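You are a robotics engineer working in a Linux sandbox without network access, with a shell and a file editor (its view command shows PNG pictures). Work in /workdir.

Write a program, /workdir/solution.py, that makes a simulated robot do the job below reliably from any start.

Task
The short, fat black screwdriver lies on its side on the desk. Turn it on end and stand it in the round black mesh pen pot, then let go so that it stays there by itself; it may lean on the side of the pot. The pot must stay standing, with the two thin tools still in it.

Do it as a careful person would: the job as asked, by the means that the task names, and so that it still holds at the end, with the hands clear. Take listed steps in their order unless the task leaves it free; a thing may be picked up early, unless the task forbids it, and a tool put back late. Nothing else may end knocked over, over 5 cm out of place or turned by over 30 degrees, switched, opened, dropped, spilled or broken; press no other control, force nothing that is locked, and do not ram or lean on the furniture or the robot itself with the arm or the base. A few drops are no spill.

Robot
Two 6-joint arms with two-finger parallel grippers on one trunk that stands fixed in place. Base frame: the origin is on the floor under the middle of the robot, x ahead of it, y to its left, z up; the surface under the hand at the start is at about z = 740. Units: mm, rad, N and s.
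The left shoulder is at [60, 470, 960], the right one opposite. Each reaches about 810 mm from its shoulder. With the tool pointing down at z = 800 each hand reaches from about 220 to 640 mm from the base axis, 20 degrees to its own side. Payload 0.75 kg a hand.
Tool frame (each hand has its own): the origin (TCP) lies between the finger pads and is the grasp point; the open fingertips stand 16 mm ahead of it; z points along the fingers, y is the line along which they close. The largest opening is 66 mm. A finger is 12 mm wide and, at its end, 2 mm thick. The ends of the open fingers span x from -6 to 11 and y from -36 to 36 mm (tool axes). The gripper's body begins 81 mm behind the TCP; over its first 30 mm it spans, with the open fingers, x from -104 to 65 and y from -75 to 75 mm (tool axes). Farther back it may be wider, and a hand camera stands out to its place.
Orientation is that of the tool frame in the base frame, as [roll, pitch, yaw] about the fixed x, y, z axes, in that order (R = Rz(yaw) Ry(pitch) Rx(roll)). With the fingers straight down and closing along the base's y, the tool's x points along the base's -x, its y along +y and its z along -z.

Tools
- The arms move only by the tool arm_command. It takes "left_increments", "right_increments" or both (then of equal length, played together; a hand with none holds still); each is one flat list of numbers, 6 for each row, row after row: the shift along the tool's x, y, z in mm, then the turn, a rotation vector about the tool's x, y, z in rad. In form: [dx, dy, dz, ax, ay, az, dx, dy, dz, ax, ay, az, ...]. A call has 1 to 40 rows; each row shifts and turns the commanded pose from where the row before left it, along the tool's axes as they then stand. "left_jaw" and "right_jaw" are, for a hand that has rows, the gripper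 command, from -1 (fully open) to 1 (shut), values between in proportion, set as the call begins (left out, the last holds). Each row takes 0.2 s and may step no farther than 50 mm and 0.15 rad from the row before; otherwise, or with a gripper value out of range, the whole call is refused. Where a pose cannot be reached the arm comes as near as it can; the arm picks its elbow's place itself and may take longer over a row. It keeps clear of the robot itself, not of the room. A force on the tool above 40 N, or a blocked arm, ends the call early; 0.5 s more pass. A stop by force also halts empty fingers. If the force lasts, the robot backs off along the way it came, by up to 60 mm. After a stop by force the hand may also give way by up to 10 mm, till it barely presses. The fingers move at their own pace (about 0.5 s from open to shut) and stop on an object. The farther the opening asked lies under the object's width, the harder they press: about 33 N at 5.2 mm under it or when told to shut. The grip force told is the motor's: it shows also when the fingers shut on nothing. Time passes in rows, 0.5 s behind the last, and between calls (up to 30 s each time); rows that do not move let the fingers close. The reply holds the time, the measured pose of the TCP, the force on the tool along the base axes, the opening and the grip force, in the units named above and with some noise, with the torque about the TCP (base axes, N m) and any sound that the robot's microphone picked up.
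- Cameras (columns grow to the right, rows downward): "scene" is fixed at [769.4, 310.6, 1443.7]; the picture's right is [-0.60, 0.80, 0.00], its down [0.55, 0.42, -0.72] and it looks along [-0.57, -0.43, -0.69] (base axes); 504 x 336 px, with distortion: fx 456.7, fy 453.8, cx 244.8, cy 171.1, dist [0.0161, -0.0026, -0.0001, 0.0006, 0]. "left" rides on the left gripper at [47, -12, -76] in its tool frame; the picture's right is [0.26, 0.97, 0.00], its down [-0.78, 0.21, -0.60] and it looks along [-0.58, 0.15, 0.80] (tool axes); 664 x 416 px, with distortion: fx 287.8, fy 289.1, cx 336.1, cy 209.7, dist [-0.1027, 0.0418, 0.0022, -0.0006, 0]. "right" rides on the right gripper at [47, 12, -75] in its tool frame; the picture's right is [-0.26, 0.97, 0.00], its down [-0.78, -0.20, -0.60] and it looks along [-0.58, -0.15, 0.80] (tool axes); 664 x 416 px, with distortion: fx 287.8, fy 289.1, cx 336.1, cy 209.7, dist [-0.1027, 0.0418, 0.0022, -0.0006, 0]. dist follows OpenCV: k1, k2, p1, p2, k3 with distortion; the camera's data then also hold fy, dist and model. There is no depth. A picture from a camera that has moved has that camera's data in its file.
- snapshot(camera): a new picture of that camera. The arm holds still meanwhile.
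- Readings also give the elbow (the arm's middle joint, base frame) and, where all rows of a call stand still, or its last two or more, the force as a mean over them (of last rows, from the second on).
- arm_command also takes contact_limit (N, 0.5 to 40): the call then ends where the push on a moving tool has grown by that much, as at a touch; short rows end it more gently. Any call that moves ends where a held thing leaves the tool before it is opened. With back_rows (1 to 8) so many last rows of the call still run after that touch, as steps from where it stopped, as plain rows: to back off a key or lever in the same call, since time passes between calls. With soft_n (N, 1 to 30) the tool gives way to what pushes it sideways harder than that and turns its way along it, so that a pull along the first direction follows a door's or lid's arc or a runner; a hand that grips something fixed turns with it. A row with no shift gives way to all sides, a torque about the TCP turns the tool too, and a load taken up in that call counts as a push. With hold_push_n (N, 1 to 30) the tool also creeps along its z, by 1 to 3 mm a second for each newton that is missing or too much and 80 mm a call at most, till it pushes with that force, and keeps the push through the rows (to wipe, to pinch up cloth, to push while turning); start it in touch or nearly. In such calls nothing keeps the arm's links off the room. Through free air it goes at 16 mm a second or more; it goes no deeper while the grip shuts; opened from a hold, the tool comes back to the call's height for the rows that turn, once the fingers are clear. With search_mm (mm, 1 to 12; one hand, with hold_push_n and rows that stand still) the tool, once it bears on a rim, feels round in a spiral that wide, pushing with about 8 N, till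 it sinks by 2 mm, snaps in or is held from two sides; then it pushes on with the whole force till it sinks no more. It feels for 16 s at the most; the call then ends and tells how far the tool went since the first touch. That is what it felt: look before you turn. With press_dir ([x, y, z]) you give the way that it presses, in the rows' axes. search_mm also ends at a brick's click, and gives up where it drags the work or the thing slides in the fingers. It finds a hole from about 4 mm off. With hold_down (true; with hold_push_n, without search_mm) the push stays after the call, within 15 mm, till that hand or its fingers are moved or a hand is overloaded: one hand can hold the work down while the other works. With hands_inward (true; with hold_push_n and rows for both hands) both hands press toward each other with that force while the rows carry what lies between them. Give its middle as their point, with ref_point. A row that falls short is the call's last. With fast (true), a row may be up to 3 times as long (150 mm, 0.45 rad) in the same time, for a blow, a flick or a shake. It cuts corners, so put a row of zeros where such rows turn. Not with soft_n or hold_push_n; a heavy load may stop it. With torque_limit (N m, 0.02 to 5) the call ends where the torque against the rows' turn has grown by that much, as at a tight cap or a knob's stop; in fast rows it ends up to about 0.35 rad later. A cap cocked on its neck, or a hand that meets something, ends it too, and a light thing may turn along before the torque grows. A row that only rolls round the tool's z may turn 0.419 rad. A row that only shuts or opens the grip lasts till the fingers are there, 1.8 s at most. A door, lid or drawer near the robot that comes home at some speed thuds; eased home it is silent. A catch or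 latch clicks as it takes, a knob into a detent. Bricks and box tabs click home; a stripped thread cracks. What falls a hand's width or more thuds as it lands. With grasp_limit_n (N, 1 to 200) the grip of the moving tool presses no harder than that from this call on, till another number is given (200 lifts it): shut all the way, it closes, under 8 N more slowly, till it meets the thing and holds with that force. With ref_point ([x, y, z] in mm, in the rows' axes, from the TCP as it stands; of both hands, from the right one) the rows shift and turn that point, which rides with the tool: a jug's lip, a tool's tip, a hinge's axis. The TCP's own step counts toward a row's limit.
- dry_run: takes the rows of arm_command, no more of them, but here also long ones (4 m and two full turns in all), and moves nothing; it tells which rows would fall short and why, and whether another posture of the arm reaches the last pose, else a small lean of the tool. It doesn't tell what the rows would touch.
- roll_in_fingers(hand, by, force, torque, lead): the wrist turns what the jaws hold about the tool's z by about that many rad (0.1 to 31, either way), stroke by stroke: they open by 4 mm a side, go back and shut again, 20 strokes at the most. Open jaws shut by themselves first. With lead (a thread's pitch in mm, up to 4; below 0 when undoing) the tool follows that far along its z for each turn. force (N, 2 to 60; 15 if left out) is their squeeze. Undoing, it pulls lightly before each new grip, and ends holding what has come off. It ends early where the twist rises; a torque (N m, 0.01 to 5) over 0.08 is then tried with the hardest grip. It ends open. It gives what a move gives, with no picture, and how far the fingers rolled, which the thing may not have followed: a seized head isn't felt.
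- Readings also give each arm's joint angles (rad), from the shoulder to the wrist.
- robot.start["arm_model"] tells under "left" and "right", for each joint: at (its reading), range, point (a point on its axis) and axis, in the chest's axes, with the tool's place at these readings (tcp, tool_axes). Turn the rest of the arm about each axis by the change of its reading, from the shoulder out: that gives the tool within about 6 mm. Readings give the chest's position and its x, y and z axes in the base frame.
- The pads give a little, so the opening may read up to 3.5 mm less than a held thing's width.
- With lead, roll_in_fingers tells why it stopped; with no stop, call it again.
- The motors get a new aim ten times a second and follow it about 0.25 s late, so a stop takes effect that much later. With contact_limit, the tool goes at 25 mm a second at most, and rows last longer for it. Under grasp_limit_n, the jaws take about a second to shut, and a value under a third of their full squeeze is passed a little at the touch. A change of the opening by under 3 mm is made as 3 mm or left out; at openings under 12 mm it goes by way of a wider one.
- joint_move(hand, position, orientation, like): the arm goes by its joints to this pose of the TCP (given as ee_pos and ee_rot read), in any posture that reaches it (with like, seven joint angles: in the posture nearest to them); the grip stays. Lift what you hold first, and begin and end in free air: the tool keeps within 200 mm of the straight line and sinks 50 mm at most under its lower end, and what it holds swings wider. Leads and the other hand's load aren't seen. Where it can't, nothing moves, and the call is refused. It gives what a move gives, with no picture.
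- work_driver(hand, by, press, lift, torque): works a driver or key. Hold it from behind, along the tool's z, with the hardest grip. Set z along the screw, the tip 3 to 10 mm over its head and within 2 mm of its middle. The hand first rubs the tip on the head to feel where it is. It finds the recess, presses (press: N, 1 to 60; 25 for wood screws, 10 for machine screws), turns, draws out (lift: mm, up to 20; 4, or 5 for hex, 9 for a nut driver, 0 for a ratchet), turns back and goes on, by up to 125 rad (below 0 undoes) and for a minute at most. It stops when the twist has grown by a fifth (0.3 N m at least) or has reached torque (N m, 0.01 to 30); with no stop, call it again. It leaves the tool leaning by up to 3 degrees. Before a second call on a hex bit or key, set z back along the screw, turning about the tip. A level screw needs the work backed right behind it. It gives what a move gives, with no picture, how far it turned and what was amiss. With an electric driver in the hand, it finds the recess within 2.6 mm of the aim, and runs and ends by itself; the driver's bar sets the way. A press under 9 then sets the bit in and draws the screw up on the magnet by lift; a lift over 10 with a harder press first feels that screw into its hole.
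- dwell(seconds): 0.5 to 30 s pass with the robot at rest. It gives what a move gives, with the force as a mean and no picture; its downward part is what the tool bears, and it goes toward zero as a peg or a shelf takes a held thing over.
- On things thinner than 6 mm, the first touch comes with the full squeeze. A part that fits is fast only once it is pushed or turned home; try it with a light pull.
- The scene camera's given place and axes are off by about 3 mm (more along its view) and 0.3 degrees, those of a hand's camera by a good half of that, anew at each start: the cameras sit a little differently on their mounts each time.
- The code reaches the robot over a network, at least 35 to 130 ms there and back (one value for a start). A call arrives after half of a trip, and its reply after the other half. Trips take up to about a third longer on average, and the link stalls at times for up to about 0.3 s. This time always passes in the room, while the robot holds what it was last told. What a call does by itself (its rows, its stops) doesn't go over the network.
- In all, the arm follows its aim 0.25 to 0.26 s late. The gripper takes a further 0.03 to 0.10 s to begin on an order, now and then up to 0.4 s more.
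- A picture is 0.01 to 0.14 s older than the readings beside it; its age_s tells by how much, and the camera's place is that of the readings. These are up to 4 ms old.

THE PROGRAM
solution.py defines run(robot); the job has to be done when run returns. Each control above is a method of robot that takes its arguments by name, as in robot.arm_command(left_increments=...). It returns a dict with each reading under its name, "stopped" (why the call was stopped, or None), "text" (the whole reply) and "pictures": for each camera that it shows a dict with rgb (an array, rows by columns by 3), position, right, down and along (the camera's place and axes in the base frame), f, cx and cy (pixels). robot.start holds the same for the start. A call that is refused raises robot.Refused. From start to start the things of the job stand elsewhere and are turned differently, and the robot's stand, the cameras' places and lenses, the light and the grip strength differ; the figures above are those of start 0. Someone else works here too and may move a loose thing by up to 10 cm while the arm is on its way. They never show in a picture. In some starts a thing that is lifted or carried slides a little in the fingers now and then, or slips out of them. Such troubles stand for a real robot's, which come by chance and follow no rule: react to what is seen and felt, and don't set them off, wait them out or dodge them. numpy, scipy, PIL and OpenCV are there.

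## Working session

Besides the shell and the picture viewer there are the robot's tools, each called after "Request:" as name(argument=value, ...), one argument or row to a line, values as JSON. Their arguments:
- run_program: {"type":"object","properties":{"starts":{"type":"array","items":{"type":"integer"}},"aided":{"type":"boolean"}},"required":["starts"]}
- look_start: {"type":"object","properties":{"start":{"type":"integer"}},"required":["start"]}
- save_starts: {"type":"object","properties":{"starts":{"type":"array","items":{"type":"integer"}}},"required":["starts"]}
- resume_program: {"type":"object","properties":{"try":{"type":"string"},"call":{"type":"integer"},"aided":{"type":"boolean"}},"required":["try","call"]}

Start 0 reads:
time_s: 0.0
left_ee_pos: [326.7, 137.4, 1061.9]
left_ee_rot: [3.129, -0.007, 3.141]
left_wrist_force: [-0.9, 1.0, 0.8]
left_moment: [-0.02, 0.0, -0.03]
left_width: 66.1
left_grip_force: 0.1
left_joint angles: [0.895, 0.244, 0.0, 1.244, 0.0, 1.669, 0.894]
left_elbow: [141.1, 368.2, 1236.9]
right_ee_pos: [369.4, -196.5, 1023.9]
right_ee_rot: [-3.133, -0.007, -3.14]
right_wrist_force: [-0.2, -0.7, -0.1]
right_moment: [-0.04, 0.02, 0.01]
right_width: 66.1
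right_grip_force: 0.1
right_joint angles: [0.724, 0.192, 0.0, 1.443, 0.0, 1.518, 0.721]
right_elbow: [147.1, -393.1, 1242.9]
chest position: [0.0, -0.1, 960.0]
chest axes: [[1.0, 0.0004, 0.0], [-0.0004, 1.0, 0.0], [0.0, 0.0, 1.0]]
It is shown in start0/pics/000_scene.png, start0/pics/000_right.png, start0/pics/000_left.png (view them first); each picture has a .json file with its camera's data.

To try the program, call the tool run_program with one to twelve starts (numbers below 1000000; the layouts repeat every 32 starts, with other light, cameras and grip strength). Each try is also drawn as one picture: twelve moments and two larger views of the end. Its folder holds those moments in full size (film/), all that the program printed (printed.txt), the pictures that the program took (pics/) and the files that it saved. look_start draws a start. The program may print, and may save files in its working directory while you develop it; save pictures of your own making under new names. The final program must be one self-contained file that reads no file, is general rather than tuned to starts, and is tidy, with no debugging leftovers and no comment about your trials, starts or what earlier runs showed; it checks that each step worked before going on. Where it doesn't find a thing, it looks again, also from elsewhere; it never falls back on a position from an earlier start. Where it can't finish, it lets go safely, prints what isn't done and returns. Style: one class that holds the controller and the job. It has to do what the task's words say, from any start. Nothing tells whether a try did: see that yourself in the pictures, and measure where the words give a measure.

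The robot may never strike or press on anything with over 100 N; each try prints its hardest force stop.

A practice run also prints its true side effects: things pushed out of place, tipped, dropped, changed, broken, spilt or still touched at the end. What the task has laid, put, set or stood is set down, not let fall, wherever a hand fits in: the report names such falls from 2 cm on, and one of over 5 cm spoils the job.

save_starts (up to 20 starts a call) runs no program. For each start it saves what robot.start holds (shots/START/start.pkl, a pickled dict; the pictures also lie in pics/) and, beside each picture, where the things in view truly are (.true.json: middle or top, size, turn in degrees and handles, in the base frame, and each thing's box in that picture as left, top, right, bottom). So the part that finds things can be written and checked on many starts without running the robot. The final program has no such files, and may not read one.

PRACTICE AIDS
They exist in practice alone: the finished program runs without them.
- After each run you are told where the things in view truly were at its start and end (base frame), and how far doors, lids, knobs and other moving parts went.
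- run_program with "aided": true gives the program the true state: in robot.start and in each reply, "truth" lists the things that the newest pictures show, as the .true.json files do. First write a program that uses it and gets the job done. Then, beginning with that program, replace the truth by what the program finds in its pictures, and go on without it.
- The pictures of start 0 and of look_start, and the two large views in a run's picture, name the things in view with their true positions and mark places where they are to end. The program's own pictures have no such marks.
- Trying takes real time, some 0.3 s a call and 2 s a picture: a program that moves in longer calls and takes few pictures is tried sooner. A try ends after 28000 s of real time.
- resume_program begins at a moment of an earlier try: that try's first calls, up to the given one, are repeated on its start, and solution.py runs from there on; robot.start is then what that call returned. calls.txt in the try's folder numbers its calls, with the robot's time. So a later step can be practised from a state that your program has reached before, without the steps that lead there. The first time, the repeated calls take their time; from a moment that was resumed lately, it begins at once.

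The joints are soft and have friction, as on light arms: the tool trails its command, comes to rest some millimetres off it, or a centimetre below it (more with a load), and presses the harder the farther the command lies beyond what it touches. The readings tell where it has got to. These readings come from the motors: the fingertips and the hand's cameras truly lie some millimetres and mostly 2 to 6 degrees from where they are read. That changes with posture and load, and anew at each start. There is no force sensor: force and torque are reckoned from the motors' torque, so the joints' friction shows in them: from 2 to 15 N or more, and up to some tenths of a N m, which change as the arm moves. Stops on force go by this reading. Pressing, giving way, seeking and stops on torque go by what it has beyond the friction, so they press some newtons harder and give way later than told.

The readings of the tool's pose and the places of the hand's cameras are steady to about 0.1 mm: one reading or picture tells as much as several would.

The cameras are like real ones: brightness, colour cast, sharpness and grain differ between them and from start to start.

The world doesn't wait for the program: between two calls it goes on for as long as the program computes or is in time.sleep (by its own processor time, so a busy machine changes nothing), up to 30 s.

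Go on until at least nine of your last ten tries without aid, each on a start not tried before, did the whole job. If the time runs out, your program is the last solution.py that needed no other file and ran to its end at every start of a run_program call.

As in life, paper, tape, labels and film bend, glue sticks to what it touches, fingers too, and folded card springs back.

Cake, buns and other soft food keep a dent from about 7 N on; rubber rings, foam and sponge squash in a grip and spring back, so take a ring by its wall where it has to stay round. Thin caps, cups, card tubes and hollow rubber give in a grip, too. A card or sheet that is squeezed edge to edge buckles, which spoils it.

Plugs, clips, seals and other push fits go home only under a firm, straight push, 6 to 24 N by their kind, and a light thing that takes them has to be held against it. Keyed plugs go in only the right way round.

```bash
cd /workdir; ls -laR . | head -50; cat start0/pics/*.json; nproc; python3 -c "import cv2,scipy,numpy;print(cv2.__version__,scipy.__version__,numpy.__version__)"; pip list 2>/dev/null
```

```text
.:
total 16
drwxr-xr-x  4 agent agent 4096 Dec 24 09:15 .
drwxr-xr-x 22 root  root  4096 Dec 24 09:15 ..
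drwxr-xr-x  2 agent agent 4096 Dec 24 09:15 pics
drwxr-xr-x  3 agent agent 4096 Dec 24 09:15 start0

./pics:
total 8
drwxr-xr-x 2 agent agent 4096 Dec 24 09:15 .
drwxr-xr-x 4 agent agent 4096 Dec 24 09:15 ..

./start0:
total 12
drwxr-xr-x 3 agent agent 4096 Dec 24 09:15 .
drwxr-xr-x 4 agent agent 4096 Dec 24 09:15 ..
drwxr-xr-x 2 agent agent 4096 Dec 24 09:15 pics

./start0/pics:
total 1000
drwxr-xr-x 2 agent agent   4096 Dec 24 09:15 .
drwxr-xr-x 3 agent agent   4096 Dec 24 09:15 ..
-rw-r--r-- 1 agent agent    275 Jan  1  1970 000_left.json
-rw-r--r-- 1 agent agent 348830 Jan  1  1970 000_left.png
-rw-r--r-- 1 agent agent    277 Jan  1  1970 000_right.json
-rw-r--r-- 1 agent agent 386123 Jan  1  1970 000_right.png
-rw-r--r-- 1 agent agent    275 Jan  1  1970 000_scene.json
-rw-r--r-- 1 agent agent 260791 Jan  1  1970 000_scene.png
{"position": [280.6, 124.4, 1137.9], "right": [-0.2557, 0.9667, 0.0128], "down": [0.7802, 0.1985, 0.5932], "along": [0.5708, 0.1616, -0.8051], "f": 287.8, "cx": 336.1, "cy": 209.7, "fy": 289.1, "dist": [-0.1027, 0.0418, 0.0022, -0.0006, 0], "model": "radial", "age_s": 0.027}{"position": [323.8, -183.8, 1099.6], "right": [0.2529, 0.9674, -0.0104], "down": [0.7808, -0.1977, 0.5927], "along": [0.5713, -0.158, -0.8053], "f": 287.8, "cx": 336.1, "cy": 209.7, "fy": 289.1, "dist": [-0.1027, 0.0418, 0.0022, -0.0006, 0], "model": "radial", "age_s": 0.033}{"position": [769.4, 310.6, 1443.7], "right": [-0.6019, 0.7986, 0.0], "down": [0.5544, 0.4178, -0.7198], "along": [-0.5748, -0.4332, -0.6942], "f": 456.7, "cx": 244.8, "cy": 171.1, "fy": 453.8, "dist": [0.0161, -0.0026, -0.0001, 0.0006, 0], "model": "radial", "age_s": 0.077}2
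4.12.0 1.16.1 2.3.5
```

View /workdir/start0/pics/000_scene.png

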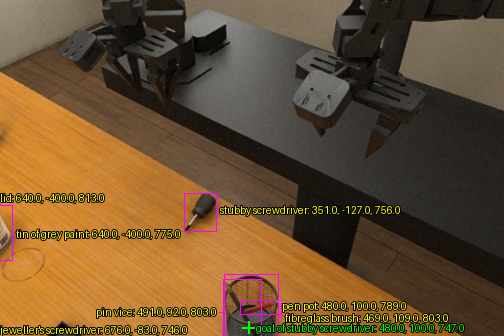

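View /workdir/start0/pics/000_right.png

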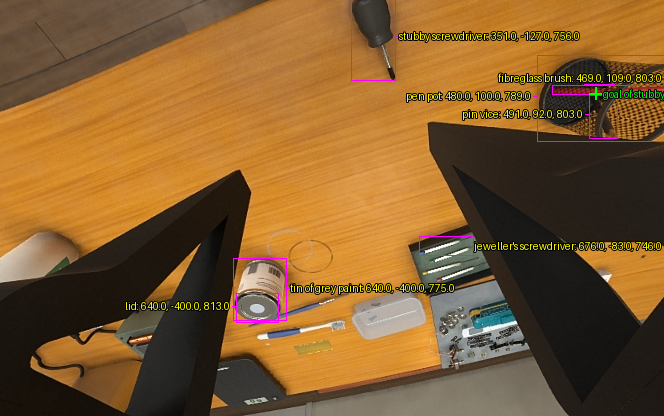

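View /workdir/start0/pics/000_left.png

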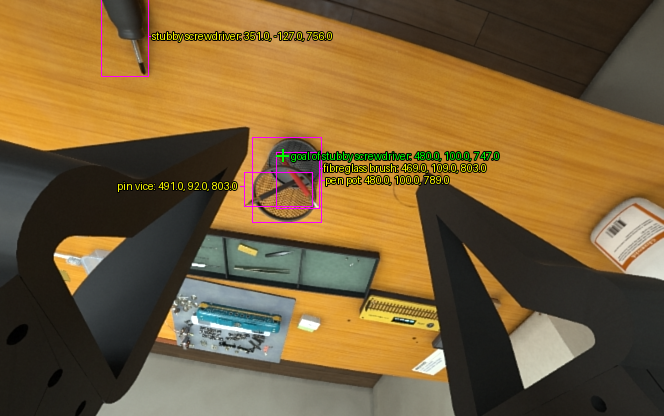

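Request:
save_starts(
  starts=[0,1,2,3,4,5,6,7,8,9,10,11,12,13,14,15,16,17,18,19],
)

```text
shots/0: start.pkl, pics/000_scene.true.json, pics/000_right.true.json, pics/000_left.true.json
shots/1: start.pkl, pics/000_scene.true.json, pics/000_right.true.json, pics/000_left.true.json
shots/2: start.pkl, pics/000_scene.true.json, pics/000_right.true.json, pics/000_left.true.json
shots/3: start.pkl, pics/000_scene.true.json, pics/000_right.true.json, pics/000_left.true.json
shots/4: start.pkl, pics/000_scene.true.json, pics/000_right.true.json, pics/000_left.true.json
shots/5: start.pkl, pics/000_scene.true.json, pics/000_right.true.json, pics/000_left.true.json
shots/6: start.pkl, pics/000_scene.true.json, pics/000_right.true.json, pics/000_left.true.json
shots/7: start.pkl, pics/000_scene.true.json, pics/000_right.true.json, pics/000_left.true.json
shots/8: start.pkl, pics/000_scene.true.json, pics/000_right.true.json, pics/000_left.true.json
shots/9: start.pkl, pics/000_scene.true.json, pics/000_right.true.json, pics/000_left.true.json
shots/10: start.pkl, pics/000_scene.true.json, pics/000_right.true.json, pics/000_left.true.json
shots/11: start.pkl, pics/000_scene.true.json, pics/000_right.true.json, pics/000_left.true.json
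shots/12: start.pkl, pics/000_scene.true.json, pics/000_right.true.json, pics/000_left.true.json
shots/13: start.pkl, pics/000_scene.true.json, pics/000_right.true.json, pics/000_left.true.json
shots/14: start.pkl, pics/000_scene.true.json, pics/000_right.true.json, pics/000_left.true.json
shots/15: start.pkl, pics/000_scene.true.json, pics/000_right.true.json, pics/000_left.true.json
shots/16: start.pkl, pics/000_scene.true.json, pics/000_right.true.json, pics/000_left.true.json
shots/17: start.pkl, pics/000_scene.true.json, pics/000_right.true.json, pics/000_left.true.json
shots/18: start.pkl, pics/000_scene.true.json, pics/000_right.true.json, pics/000_left.true.json
shots/19: start.pkl, pics/000_scene.true.json, pics/000_right.true.json, pics/000_left.true.json
```

```bash
cd /workdir; ls -R shots/0; cat shots/0/pics/*scene*.true.json; python3 -c "
import pickle
d=pickle.load(open('shots/0/start.pkl','rb'))
for k,v in d.items():
    if k!='pictures': print(k,v)
    else:
        for c,p in v.items(): print(c,{a:(b if a!='rgb' else b.shape) for a,b in p.items()})
"
```

```text
shots/0:
pics
start.pkl

shots/0/pics:
000_left.json
000_left.png
000_left.true.json
000_right.json
000_right.png
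000_right.true.json
000_scene.json
000_scene.png
000_scene.true.json
{"time_s": 0.0, "things": [{"name": "stubby screwdriver", "centre": [351.0, -127.0, 756.0], "size": [95.0, 36.0, 33.0], "yaw": 8.0, "tilt": 0, "foot_top_z": [740.0, 773.0], "handles": [[325.0, -131.0, 756.0]], "box": [184, 193, 216, 231]}, {"name": "pen pot", "centre": [480.0, 100.0, 789.0], "size": [80.0, 80.0, 98.0], "yaw": 90.0, "tilt": 0, "foot_top_z": [740.0, 838.0], "box": [224, 274, 278, 343]}, {"name": "fibreglass brush", "centre": [469.0, 109.0, 803.0], "size": [8.0, 8.0, 134.0], "yaw": 90.0, "tilt": 31, "foot_top_z": [744.0, 862.0], "box": [240, 300, 281, 314]}, {"name": "pin vice", "centre": [491.0, 92.0, 803.0], "size": [8.0, 8.0, 134.0], "yaw": 90.0, "tilt": 31, "foot_top_z": [744.0, 862.0], "box": [223, 279, 261, 342]}, {"name": "lid", "centre": [640.0, -400.0, 813.0], "size": [71.0, 71.0, 4.0], "yaw": 90.0, "tilt": 0, "foot_top_z": [812.0, 815.0], "box": [-19, 206, -5, 231]}, {"name": "tin of grey paint", "centre": [640.0, -400.0, 775.0], "size": [72.0, 72.0, 71.0], "yaw": 90.0, "tilt": 0, "foot_top_z": [740.0, 811.0], "box": [-19, 205, 12, 260]}, {"name": "jeweller's screwdriver", "centre": [676.0, -83.0, 746.0], "size": [98.0, 8.0, 7.0], "yaw": 93.0, "tilt": 0, "foot_top_z": [743.0, 750.0], "box": [59, 336, 71, 344]}]}stopped None
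text time_s: 0.0
left_ee_pos: [326.7, 137.4, 1061.9]
left_ee_rot: [3.129, -0.007, 3.141]
left_wrist_force: [-0.9, 1.0, 0.8]
left_moment: [-0.02, 0.0, -0.03]
left_width: 66.1
left_grip_force: 0.1
left_joint angles: [0.895, 0.244, 0.0, 1.244, 0.0, 1.669, 0.894]
left_elbow: [141.1, 368.2, 1236.9]
right_ee_pos: [369.4, -196.5, 1023.9]
right_ee_rot: [-3.133, -0.007, -3.14]
right_wrist_force: [-0.2, -0.7, -0.1]
right_moment: [-0.04, 0.02, 0.01]
right_width: 66.1
right_grip_force: 0.1
right_joint angles: [0.724, 0.192, 0.0, 1.443, 0.0, 1.518, 0.721]
right_elbow: [147.1, -393.1, 1242.9]
chest position: [0.0, -0.1, 960.0]
chest axes: [[1.0, 0.0004, 0.0], [-0.0004, 1.0, 0.0], [0.0, 0.0, 1.0]]
time_s 0.0
left_ee_pos [326.7, 137.4, 1061.9]
left_ee_rot [3.129, -0.007, 3.141]
left_wrist_force [-0.9, 1.0, 0.8]
left_moment [-0.02, 0.0, -0.03]
left_width 66.1
left_grip_force 0.1
left_joint angles [0.895, 0.244, 0.0, 1.244, 0.0, 1.669, 0.894]
left_elbow [141.1, 368.2, 1236.9]
right_ee_pos [369.4, -196.5, 1023.9]
right_ee_rot [-3.133, -0.007, -3.14]
right_wrist_force [-0.2, -0.7, -0.1]
right_moment [-0.04, 0.02, 0.01]
right_width 66.1
right_grip_force 0.1
right_joint angles [0.724, 0.192, 0.0, 1.443, 0.0, 1.518, 0.721]
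right_elbow [147.1, -393.1, 1242.9]
chest position [0.0, -0.1, 960.0]
chest axes [[1.0, 0.0004, 0.0], [-0.0004, 1.0, 0.0], [0.0, 0.0, 1.0]]
scene {'position': array([ 769.4,  310.6, 1443.7]), 'right': array([-0.6019,  0.7986,  0.    ]), 'down': array([ 0.5544,  0.4178, -0.7198]), 'along': array([-0.5748, -0.4332, -0.6942]), 'f': 456.7, 'cx': 244.8, 'cy': 171.1, 'fy': 453.8, 'dist': array([ 0.0161, -0.0026, -0.0001,  0.0006,  0.    ]), 'model': 'radial', 'age_s': 0.077, 'rgb': (336, 504, 3)}
right {'position': array([ 323.8, -183.8, 1099.6]), 'right': array([ 0.2529,  0.9674, -0.0104]), 'down': array([ 0.7808, -0.1977,  0.5927]), 'along': array([ 0.5713, -0.158 , -0.8053]), 'f': 287.8, 'cx': 336.1, 'cy': 209.7, 'fy': 289.1, 'dist': array([-0.1027,  0.0418,  0.0022, -0.0006,  0.    ]), 'model': 'radial', 'age_s': 0.033, 'rgb': (416, 664, 3)}
left {'position': array([ 280.6,  124.4, 1137.9]), 'right': array([-0.2557,  0.9667,  0.0128]), 'down': array([0.7802, 0.1985, 0.5932]), 'along': array([ 0.5708,  0.1616, -0.8051]), 'f': 287.8, 'cx': 336.1, 'cy': 209.7, 'fy': 289.1, 'dist': array([-0.1027,  0.0418,  0.0022, -0.0006,  0.    ]), 'model': 'radial', 'age_s': 0.027, 'rgb': (416, 664, 3)}
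arm_model {'left': {'at': [0.89535, 0.24382, 0.0, 1.24425, -0.00052, 1.66766, 0.89343], 'range': [[-3.05433, 3.05433], [-1.81514, 1.22173], [0.0, 0.0], [0.03491, 3.10669], [-3.05433, 3.05433], [-1.8326, 2.19911], [-3.05433, 3.05433]], 'point': [[60.0, 470.0, -48.1], [60.0, 470.0, 0.0], [60.0, 470.0, 0.0], [141.4, 368.4, 276.7], [266.0, 212.8, 293.3], [328.3, 135.0, 301.5], [327.5, 136.2, 196.8]], 'axis': [[0.0, 0.0, -1.0], [0.7805, 0.6252, 0.0], [0.0, 0.0, 0.0], [0.7805, 0.6252, 0.0], [-0.6231, 0.7778, -0.0826], [0.7804, 0.6252, 0.0006], [0.0084, -0.0114, 0.9999]], 'slides': [False, False, False, False, False, False, False], 'tcp': [326.7, 137.3, 101.8], 'tool_axes': [[-1.0, 0.0011, 0.0076], [0.0011, 0.9999, 0.0114], [-0.0076, 0.0114, -0.9999]]}, 'right': {'at': [0.72414, 0.19199, 0.0, 1.44339, -0.0007, 1.51791, 0.72117], 'range': [[-3.05433, 3.05433], [-1.81514, 1.22173], [0.0, 0.0], [0.03491, 3.10669], [-3.05433, 3.05433], [-1.8326, 2.19911], [-3.05433, 3.05433]], 'point': [[60.0, -470.0, -48.0], [60.0, -470.0, 0.0], [60.0, -470.0, 0.0], [146.7, -393.3, 283.1], [296.2, -261.1, 270.2], [370.9, -195.0, 263.7], [370.1, -195.9, 159.0]], 'axis': [[0.0, 0.0, 1.0], [-0.6625, 0.7491, 0.0], [0.0, 0.0, 0.0], [-0.6625, 0.7491, 0.0], [0.7475, 0.6611, -0.0646], [-0.6625, 0.749, -0.0007], [-0.0084, -0.0083, -0.9999]], 'slides': [False, False, False, False, False, False, False], 'tcp': [369.3, -196.7, 64.0], 'tool_axes': [[-1.0, -0.0022, 0.0076], [-0.0023, 1.0, -0.0083], [-0.0076, -0.0083, -0.9999]]}}
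```

Request:
save_starts(
  starts=[20,21,22,23,24,25,26,27,28,29,30,31],
)

```text
shots/20: start.pkl, pics/000_scene.true.json, pics/000_right.true.json, pics/000_left.true.json
shots/21: start.pkl, pics/000_scene.true.json, pics/000_right.true.json, pics/000_left.true.json
shots/22: start.pkl, pics/000_scene.true.json, pics/000_right.true.json, pics/000_left.true.json
shots/23: start.pkl, pics/000_scene.true.json, pics/000_right.true.json, pics/000_left.true.json
shots/24: start.pkl, pics/000_scene.true.json, pics/000_right.true.json, pics/000_left.true.json
shots/25: start.pkl, pics/000_scene.true.json, pics/000_right.true.json, pics/000_left.true.json
shots/26: start.pkl, pics/000_scene.true.json, pics/000_right.true.json, pics/000_left.true.json
shots/27: start.pkl, pics/000_scene.true.json, pics/000_right.true.json, pics/000_left.true.json
shots/28: start.pkl, pics/000_scene.true.json, pics/000_right.true.json, pics/000_left.true.json
shots/29: start.pkl, pics/000_scene.true.json, pics/000_right.true.json, pics/000_left.true.json
shots/30: start.pkl, pics/000_scene.true.json, pics/000_right.true.json, pics/000_left.true.json
shots/31: start.pkl, pics/000_scene.true.json, pics/000_right.true.json, pics/000_left.true.json
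```

```bash
cd /workdir; cat > summ.py <<'E'
import pickle,json,glob,os,numpy as np
for s in sorted(int(x) for x in os.listdir('shots')):
    d=pickle.load(open(f'shots/{s}/start.pkl','rb'))
    T={}
    for f in glob.glob(f'shots/{s}/pics/*.true.json'):
        for t in json.load(open(f))['things']: T[t['name']]=t
    print(s,'L',d['left_ee_pos'],'R',d['right_ee_pos'],'cam',d['scene']['position'], d['chest position'])
    for n,t in T.items():
        print('     ',n,t['centre'],t['size'],t['yaw'],t['tilt'],t['foot_top_z'],t.get('handles',''))
E
python3 summ.py
```

```text
Traceback (most recent call last):
  File "/workdir/summ.py", line 7, in <module>
    print(s,'L',d['left_ee_pos'],'R',d['right_ee_pos'],'cam',d['scene']['position'], d['chest position'])
                                                             ~^^^^^^^^^
KeyError: 'scene'
```

```bash
cd /workdir; sed -i "s/d\['scene'\]/d['pictures']['scene']/" summ.py; python3 summ.py > summ.txt; grep -E "^[0-9]|stubby|pen pot" summ.txt; grep -vE "^[0-9]|stubby|pen pot" summ.txt | head -40
```

```text
0 L [326.7, 137.4, 1061.9] R [369.4, -196.5, 1023.9] cam [ 769.4  310.6 1443.7] [0.0, -0.1, 960.0]
      stubby screwdriver [351.0, -127.0, 756.0] [95.0, 36.0, 33.0] 8.0 0 [740.0, 773.0] [[325.0, -131.0, 756.0]]
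      pen pot [480.0, 100.0, 789.0] [80.0, 80.0, 98.0] 90.0 0 [740.0, 838.0] 
1 L [287.8, 38.3, 1063.8] R [349.6, -229.8, 1078.5] cam [ 714.   100.1 1485.7] [0.2, -0.1, 959.9]
      stubby screwdriver [301.0, -182.0, 756.0] [95.0, 36.0, 33.0] 105.0 0 [740.0, 773.0] [[308.0, -207.0, 756.0]]
      pen pot [380.0, 50.0, 789.0] [80.0, 80.0, 98.0] 90.0 0 [740.0, 838.0] 
2 L [339.0, 101.8, 1049.1] R [312.7, -166.3, 1054.2] cam [ 652.    59.7 1553.5] [0.1, -0.1, 959.9]
      stubby screwdriver [266.0, -123.0, 756.0] [95.0, 36.0, 33.0] 180.0 0 [740.0, 773.0] [[292.0, -123.0, 756.0]]
      pen pot [380.0, 100.0, 789.0] [80.0, 80.0, 98.0] 90.0 0 [740.0, 838.0] 
      fibreglass brush [469.0, 109.0, 803.0] [8.0, 8.0, 134.0] 90.0 31 [744.0, 862.0] 
      pin vice [491.0, 92.0, 803.0] [8.0, 8.0, 134.0] 90.0 31 [744.0, 862.0] 
      lid [640.0, -400.0, 813.0] [71.0, 71.0, 4.0] 90.0 0 [812.0, 815.0] 
      tin of grey paint [640.0, -400.0, 775.0] [72.0, 72.0, 71.0] 90.0 0 [740.0, 811.0] 
      jeweller's screwdriver [676.0, -83.0, 746.0] [98.0, 8.0, 7.0] 93.0 0 [743.0, 750.0] 
      fibreglass brush [369.0, 58.0, 803.0] [8.0, 8.0, 134.0] 90.0 31 [744.0, 862.0] 
      pin vice [391.0, 42.0, 803.0] [8.0, 8.0, 134.0] 90.0 31 [744.0, 862.0] 
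      lid [540.0, -450.0, 813.0] [71.0, 71.0, 4.0] 90.0 0 [812.0, 815.0] 
      jeweller's screwdriver [628.0, -135.0, 746.0] [98.0, 8.0, 7.0] 91.0 0 [743.0, 750.0] 
      axle punch [572.0, 54.0, 746.0] [60.0, 8.0, 7.0] 117.0 0 [743.0, 750.0] 
      tin of grey paint [540.0, -450.0, 775.0] [72.0, 72.0, 71.0] 90.0 0 [740.0, 811.0] 
      brass wheel gauge [579.0, -8.0, 745.0] [36.0, 14.0, 5.0] 78.0 0 [743.0, 748.0] 
      black tool tray [600.0, 24.0, 749.0] [436.0, 120.0, 19.0] 95.0 0 [740.0, 759.0] 
      fibreglass brush [369.0, 108.0, 803.0] [8.0, 8.0, 134.0] 90.0 31 [744.0, 862.0] 
      pin vice [391.0, 92.0, 803.0] [8.0, 8.0, 134.0] 90.0 31 [744.0, 862.0] 
      axle punch [572.0, 104.0, 746.0] [60.0, 8.0, 7.0] 117.0 0 [743.0, 750.0] 
      brass wheel gauge [579.0, 42.0, 745.0] [36.0, 14.0, 5.0] 78.0 0 [743.0, 748.0] 
      black tool tray [600.0, 74.0, 749.0] [436.0, 120.0, 19.0] 95.0 0 [740.0, 759.0] 
      lid [540.0, -400.0, 813.0] [71.0, 71.0, 4.0] 90.0 0 [812.0, 815.0] Traceback (most recent call last):
  File "/workdir/summ.py", line 9, in <module>
    print('     ',n,t['centre'],t['size'],t['yaw'],t['tilt'],t['foot_top_z'],t.get('handles',''))
                                ~^^^^^^^^
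KeyError: 'size'
```

```bash
cd /workdir; sed -i "s/print('     ',n,.*/print('     ',n,*[t.get(k,'') for k in ['centre','size','yaw','tilt','foot_top_z','handles']])/" summ.py; python3 summ.py > summ.txt; grep -E "^[0-9]|stubby|pen pot" summ.txt | sed 's/\.0//g'; grep -E "brush|pin vice" summ.txt | sed 's/\.0//g'| sort | uniq -c; grep -E "^ " summ.txt | sed 's/\[.*//' | sort | uniq -c
```

```text
0 L [326.7, 137.4, 1061.9] R [369.4, -196.5, 1023.9] cam [ 769.4  310.6 1443.7] [0, -0.1, 960]
      stubby screwdriver [351, -127, 756] [95, 36, 33] 8 0 [740, 773] [[325, -131, 756]]
      pen pot [480, 100, 789] [80, 80, 98] 90 0 [740, 838] 
1 L [287.8, 38.3, 1063.8] R [349.6, -229.8, 1078.5] cam [ 714.   100.1 1485.7] [0.2, -0.1, 959.9]
      stubby screwdriver [301, -182, 756] [95, 36, 33] 105 0 [740, 773] [[308, -207, 756]]
      pen pot [380, 50, 789] [80, 80, 98] 90 0 [740, 838] 
2 L [339, 101.8, 1049.1] R [312.7, -166.3, 1054.2] cam [ 652.    59.7 1553.5] [0.1, -0.1, 959.9]
      stubby screwdriver [266, -123, 756] [95, 36, 33] 180 0 [740, 773] [[292, -123, 756]]
      pen pot [380, 100, 789] [80, 80, 98] 90 0 [740, 838] 
3 L [297.7, 192, 1108.4] R [270.9, -103.3, 1094.5] cam [ 548.4 -324.4 1522.1] [0.1, 0, 960.2]
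      stubby screwdriver [425, -15, 756] [95, 36, 33] 169 0 [740, 773] [[450, -20, 756]]
      pen pot [430, 100, 789] [80, 80, 98] 90 0 [740, 838] 
4 L [340.4, 98.3, 1023.5] R [285.9, -209.1, 1149] cam [-142.2 -497.8 1417.8] [-0, -0.1, 960.1]
      stubby screwdriver [309, -212, 756] [95, 36, 33] -109 0 [740, 773] [[318, -187, 756]]
      pen pot [430, 50, 789] [80, 80, 98] 90 0 [740, 838] 
5 L [266.7, 114.8, 1079.1] R [267.4, -112.1, 1096.8] cam [ 658.2  480.5 1407.6] [0, -0.1, 959.8]
      stubby screwdriver [455, -163, 756] [95, 36, 33] 57 0 [740, 773] [[441, -185, 756]]
      pen pot [430, 100, 789] [80, 80, 98] 90 0 [740, 838] 
6 L [338.6, 103.3, 1023.7] R [313.4, -164.7, 1112.2] cam [ 692.6  459.8 1362.6] [0.1, 0.2, 960]
      stubby screwdriver [398, -233, 756] [95, 36, 33] 166 0 [740, 773] [[423, -239, 756]]
      pen pot [380, 100, 789] [80, 80, 98] 90 0 [740, 838] 
7 L [319.5, 153.3, 1023.9] R [327, -135.4, 1024] cam [ 821.7 -228.3 1403.2] [0.1, 0, 960.2]
      stubby screwdriver [328, -176, 756] [95, 36, 33] 104 0 [740, 773] [[334, -201, 756]]
      pen pot [380, 150, 789] [80, 80, 98] 90 0 [740, 838] 
8 L [342.8, 240.7, 1102.3] R [285.7, -50.5, 1056.8] cam [ 659.9  348.2 1554.7] [-0.1, -0, 959.9]
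      stubby screwdriver [428, -8, 756] [95, 36, 33] -13 0 [740, 773] [[403, -2, 756]]
      pen pot [380, 150, 789] [80, 80, 98] 90 0 [740, 838] 
9 L [285.1, 53.5, 1085.1] R [318.9, -155.7, 1047.2] cam [ 571.1  530.5 1846.6] [-0.1, 0.1, 960]
      stubby screwdriver [341, -209, 756] [95, 36, 33] -9 0 [740, 773] [[315, -205, 756]]
      pen pot [430, 100, 789] [80, 80, 98] 90 0 [740, 838] 
10 L [364.8, 203.9, 1024] R [275.7, -89.1, 1055.9] cam [ 843.2 -143.9 1331.6] [0.2, 0.1, 959.9]
      stubby screwdriver [315, -78, 756] [95, 36, 33] 148 0 [740, 773] [[337, -92, 756]]
      pen pot [380, 100, 789] [80, 80, 98] 90 0 [740, 838] 
11 L [337.4, 248.4, 1094.7] R [349, -59.2, 1022.7] cam [1160.3  313.3 1643.1] [0.1, -0.1, 960]
      stubby screwdriver [487, 49, 756] [95, 36, 33] 164 0 [740, 773] [[512, 42, 756]]
      pen pot [430, 150, 789] [80, 80, 98] 90 0 [740, 838] 
12 L [322.5, 146.2, 1023.9] R [272.6, -98.5, 1064.7] cam [ 743.8   31.6 1537.1] [-0.1, 0.1, 960]
      stubby screwdriver [403, -79, 756] [95, 36, 33] 136 0 [740, 773] [[422, -97, 756]]
      pen pot [380, 100, 789] [80, 80, 98] 90 0 [740, 838] 
13 L [305.8, 179.2, 1082.4] R [273.5, -94.9, 1083.4] cam [ 837.7   33.5 1403.7] [0.1, -0.2, 960.1]
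      stubby screwdriver [323, -12, 756] [95, 36, 33] -120 0 [740, 773] [[336, 10, 756]]
      pen pot [430, 100, 789] [80, 80, 98] 90 0 [740, 838] 
14 L [349.3, 230.4, 1082.3] R [286.7, -43.9, 1062.8] cam [ 729.4 -127.3 1467.1] [0, 0.1, 960.1]
      stubby screwdriver [322, 37, 756] [95, 36, 33] -111 0 [740, 773] [[331, 61, 756]]
      pen pot [430, 150, 789] [80, 80, 98] 90 0 [740, 838] 
15 L [283.9, 60.3, 1070.4] R [358.6, -267.7, 1103.5] cam [1123.2   61.5 1613.4] [-0, 0.2, 960.2]
      stubby screwdriver [379, -192, 756] [95, 36, 33] -91 0 [740, 773] [[380, -166, 756]]
      pen pot [380, 50, 789] [80, 80, 98] 90 0 [740, 838] 
16 L [343.7, 85.9, 1022.2] R [308.8, -174.1, 1116.4] cam [ 686.1  -24.3 1572.1] [0, 0.1, 960.1]
      stubby screwdriver [348, -176, 756] [95, 36, 33] 52 0 [740, 773] [[332, -196, 756]]
      pen pot [380, 100, 789] [80, 80, 98] 90 0 [740, 838] 
17 L [347.1, 69.3, 1021.9] R [290, -203.2, 1144.5] cam [ 992.5   72.3 1772.7] [0.2, 0, 960]
      stubby screwdriver [382, -180, 756] [95, 36, 33] 15 0 [740, 773] [[357, -187, 756]]
      pen pot [380, 50, 789] [80, 80, 98] 90 0 [740, 838] 
18 L [327.9, 134.6, 1045.4] R [329.6, -129.6, 1023.7] cam [ 796.4  188.8 1466.5] [-0.1, 0, 960]
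      stubby screwdriver [430, -59, 756] [95, 36, 33] -152 0 [740, 773] [[453, -47, 756]]
      pen pot [380, 50, 789] [80, 80, 98] 90 0 [740, 838] 
19 L [332.4, 122.8, 1023] R [315.9, -159.7, 1066.1] cam [ 858.5  -69.9 1473.4] [0, -0.1, 960.1]
      stubby screwdriver [466, -90, 756] [95, 36, 33] -168 0 [740, 773] [[491, -84, 756]]
      pen pot [430, 100, 789] [80, 80, 98] 90 0 [740, 838] 
20 L [309.5, 281.4, 1130.4] R [343.3, -84.2, 1022.9] cam [-163.9 -571.6 1688.4] [-0.1, 0.1, 959.9]
      stubby screwdriver [272, 22, 756] [95, 36, 33] 115 0 [740, 773] [[283, -1, 756]]
      pen pot [380, 150, 789] [80, 80, 98] 90 0 [740, 838] 
21 L [326.1, 138.8, 1023.5] R [315.7, -159.9, 1067.9] cam [ 831.8 -294.  1466. ] [-0.1, -0, 959.9]
      stubby screwdriver [478, -123, 756] [95, 36, 33] -146 0 [740, 773] [[499, -108, 756]]
      pen pot [430, 100, 789] [80, 80, 98] 90 0 [740, 838] 
22 L [272.6, 99.4, 1063.8] R [277.7, -83.2, 1078.5] cam [ 814.1  313.1 1396. ] [-0.1, -0, 960]
      stubby screwdriver [335, -99, 756] [95, 36, 33] -124 0 [740, 773] [[349, -77, 756]]
      pen pot [480, 100, 789] [80, 80, 98] 90 0 [740, 838] 
23 L [324.8, 141, 1024.3] R [315.8, -160.3, 1096.7] cam [ 729.8  286.5 1481.9] [0, -0, 960]
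      stubby screwdriver [377, -160, 756] [95, 36, 33] 93 0 [740, 773] [[378, -186, 756]]
      pen pot [380, 150, 789] [80, 80, 98] 90 0 [740, 838] 
24 L [337.6, 107.8, 1023.9] R [360.3, -212.4, 1062] cam [ 744.6  -34.5 1454.8] [-0.1, 0, 959.9]
      stubby screwdriver [297, -142, 756] [95, 36, 33] 146 0 [740, 773] [[319, -156, 756]]
      pen pot [330, 100, 789] [80, 80, 98] 90 0 [740, 838] 
25 L [274.9, 93.8, 1060] R [367, -200.7, 1024.5] cam [ 807.8  210.6 1456. ] [-0.1, -0.1, 960.1]
      stubby screwdriver [436, -182, 756] [95, 36, 33] -144 0 [740, 773] [[457, -167, 756]]
      pen pot [380, 50, 789] [80, 80, 98] 90 0 [740, 838] 
26 L [335.8, 112.9, 1023.5] R [341.8, -241.6, 1051.6] cam [ 847.9 -150.8 1372.9] [-0.2, -0.1, 959.8]
      stubby screwdriver [285, -182, 756] [95, 36, 33] 139 0 [740, 773] [[305, -199, 756]]
      pen pot [380, 100, 789] [80, 80, 98] 90 0 [740, 838] 
27 L [261.8, 125.4, 1082.8] R [310.6, -170, 1070.9] cam [ 683.4 -557.1 1346.5] [-0, 0.1, 960.2]
      stubby screwdriver [393, -180, 756] [95, 36, 33] -48 0 [740, 773] [[376, -161, 756]]
      pen pot [430, 150, 789] [80, 80, 98] 90 0 [740, 838] 
28 L [305.4, 180.1, 1081.7] R [279.1, -78.7, 1093.4] cam [ 760.3  205.8 1408.5] [0, -0.1, 960]
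      stubby screwdriver [298, -11, 756] [95, 36, 33] 26 0 [740, 773] [[275, -22, 756]]
      pen pot [380, 100, 789] [80, 80, 98] 90 0 [740, 838] 
29 L [312.2, 167.8, 1064.1] R [336.3, -110.2, 1023.4] cam [1141.5 -139.7 1491.7] [-0.1, -0, 959.9]
      stubby screwdriver [300, -25, 756] [95, 36, 33] -163 0 [740, 773] [[325, -17, 756]]
      pen pot [380, 100, 789] [80, 80, 98] 90 0 [740, 838] 
30 L [267.1, 114.4, 1086.4] R [333.5, -119.8, 1050.2] cam [ 286.1  594.8 1381.1] [-0, -0, 960.1]
      stubby screwdriver [267, -91, 756] [95, 36, 33] -94 0 [740, 773] [[269, -65, 756]]
      pen pot [380, 100, 789] [80, 80, 98] 90 0 [740, 838] 
31 L [337, 109.3, 1023.5] R [381.9, -226.9, 1024.1] cam [  19.4 -410.7 1570.9] [-0, -0.1, 960]
      stubby screwdriver [317, -176, 756] [95, 36, 33] 71 0 [740, 773] [[309, -201, 756]]
      pen pot [430, 100, 789] [80, 80, 98] 90 0 [740, 838] 
      1       art brush [700, -385, 745] [225, 9, 10] 98 0 [740, 750] 
      1       fibreglass brush [319, 109, 803] [8, 8, 134] 90 31 [744, 862] 
      5       fibreglass brush [369, 108, 803] [8, 8, 134] 90 31 [744, 862] 
      4       fibreglass brush [369, 109, 803] [8, 8, 134] 90 31 [744, 862] 
      4       fibreglass brush [369, 158, 803] [8, 8, 134] 90 31 [744, 862] 
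      3       fibreglass brush [369, 58, 803] [8, 8, 134] 90 31 [744, 862] 
      2       fibreglass brush [369, 59, 803] [8, 8, 134] 90 31 [744, 862] 
      5       fibreglass brush [419, 108, 803] [8, 8, 134] 90 31 [744, 862] 
      2       fibreglass brush [419, 109, 803] [8, 8, 134] 90 31 [744, 862] 
      3       fibreglass brush [419, 158, 803] [8, 8, 134] 90 31 [744, 862] 
      1       fibreglass brush [419, 59, 803] [8, 8, 134] 90 31 [744, 862] 
      2       fibreglass brush [469, 109, 803] [8, 8, 134] 90 31 [744, 862] 
      1       pin vice [341, 92, 803] [8, 8, 134] 90 31 [744, 862] 
      4       pin vice [391, 142, 803] [8, 8, 134] 90 31 [744, 862] 
      5       pin vice [391, 42, 803] [8, 8, 134] 90 31 [744, 862] 
      9       pin vice [391, 92, 803] [8, 8, 134] 90 31 [744, 862] 
      3       pin vice [441, 142, 803] [8, 8, 134] 90 31 [744, 862] 
      1       pin vice [441, 42, 803] [8, 8, 134] 90 31 [744, 862] 
      7       pin vice [441, 92, 803] [8, 8, 134] 90 31 [744, 862] 
      2       pin vice [491, 92, 803] [8, 8, 134] 90 31 [744, 862] 
      1       art brush 
     25       axle punch 
     20       black tool tray 
     21       brass wheel gauge 
     32       fibreglass brush 
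      2       glue bottle 
      5       glue bottle cap 
     23       jeweller's screwdriver 
     21       lid 
     32       pen pot 
     32       pin vice 
      3       right catch of the spares tub 
      3       spares tub lid 
     17       steel tweezers 
     32       stubby screwdriver 
     14       tin of grey paint 
      1       track tester 
     17       tweezer arm 
```

```bash
cd /workdir; cat > mont.py <<'E'
import sys,cv2,numpy as np
def mont(files,out,cols,scale=1.0,labels=None):
    ims=[cv2.imread(f) if isinstance(f,str) else f for f in files]
    ims=[cv2.resize(i,None,fx=scale,fy=scale,interpolation=cv2.INTER_AREA if scale<1 else cv2.INTER_CUBIC) for i in ims]
    h=max(i.shape[0] for i in ims);w=max(i.shape[1] for i in ims)
    rows=(len(ims)+cols-1)//cols
    M=np.zeros((rows*h,cols*w,3),np.uint8)
    for k,i in enumerate(ims):
        r,c=divmod(k,cols);M[r*h:r*h+i.shape[0],c*w:c*w+i.shape[1]]=i
        l=labels[k] if labels else (files[k][-26:] if isinstance(files[k],str) else str(k))
        cv2.putText(M,l,(c*w+3,r*h+12),0,0.45,(0,255,0),1)
    cv2.imwrite(out,M)
if __name__=='__main__':
    mont(sys.argv[4:],sys.argv[1],int(sys.argv[2]),float(sys.argv[3]))
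E
python3 mont.py pics/m1.png 4 0.9 $(for i in $(seq 0 15); do echo shots/$i/pics/000_scene.png; done);python3 mont.py pics/m2.png 4 0.9 $(for i in $(seq 16 31); do echo shots/$i/pics/000_scene.png; done)
```

```text
(no output)
```

View /workdir/pics/m1.png

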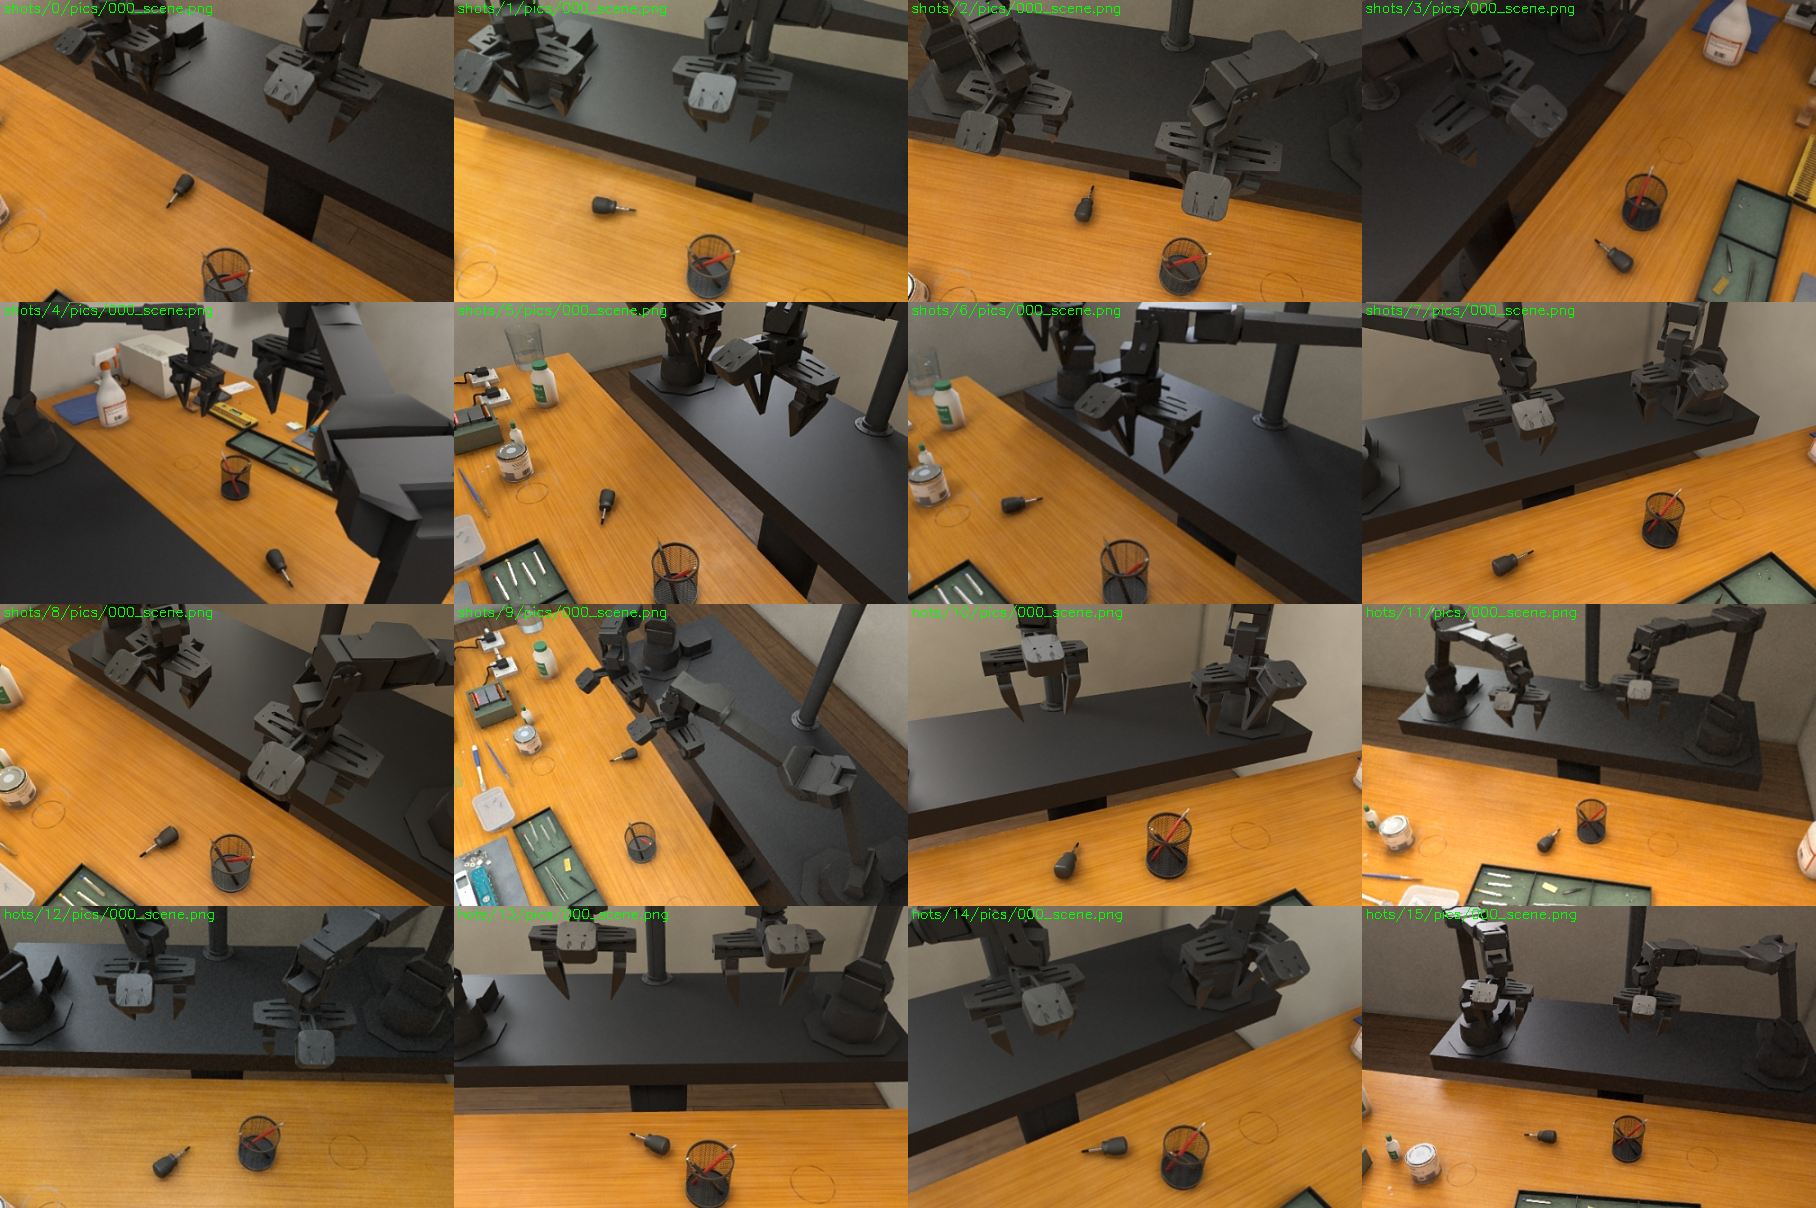

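View /workdir/pics/m2.png

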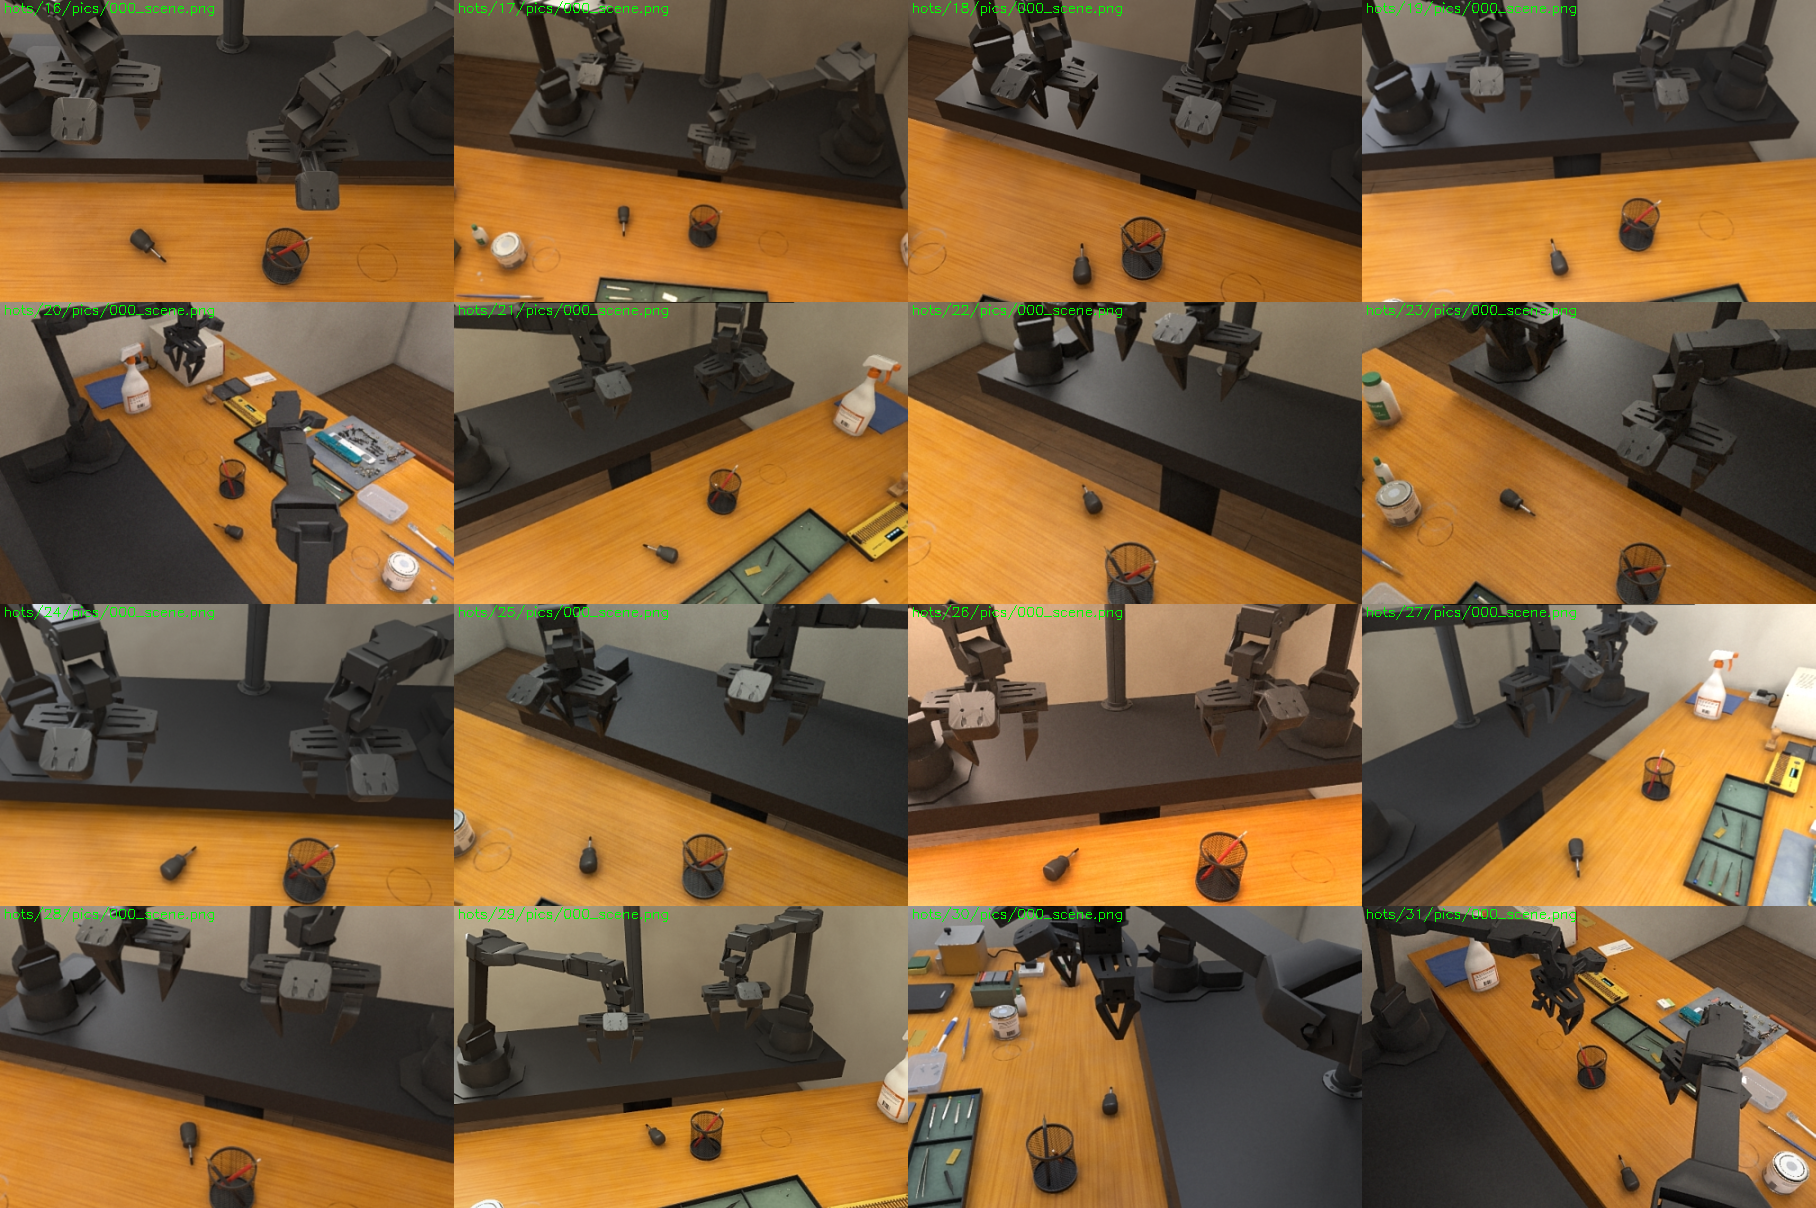

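```bash
cd /workdir; cat > crops.py <<'E'
import json,cv2,numpy as np
from mont import mont
ims=[];L=[]
for s,c in [(10,'scene'),(7,'scene'),(13,'scene'),(27,'scene'),(4,'scene'),(30,'scene'),(6,'left'),(7,'left'),(12,'left'),(24,'left'),(18,'right'),(17,'left')]:
    im=cv2.imread(f'shots/{s}/pics/000_{c}.png')
    for t in json.load(open(f'shots/{s}/pics/000_{c}.true.json'))['things']:
        if t['name']=='pen pot':
            b=t['box'];cx=(b[0]+b[2])//2;cy=(b[1]+b[3])//2
            ims.append(cv2.getRectSubPix(im,(110,110),(cx,cy)));L.append(f'{s}{c}')
mont(ims,'pics/c1.png',4,3.6,L)
E
python3 crops.py
```

```text
(no output)
```

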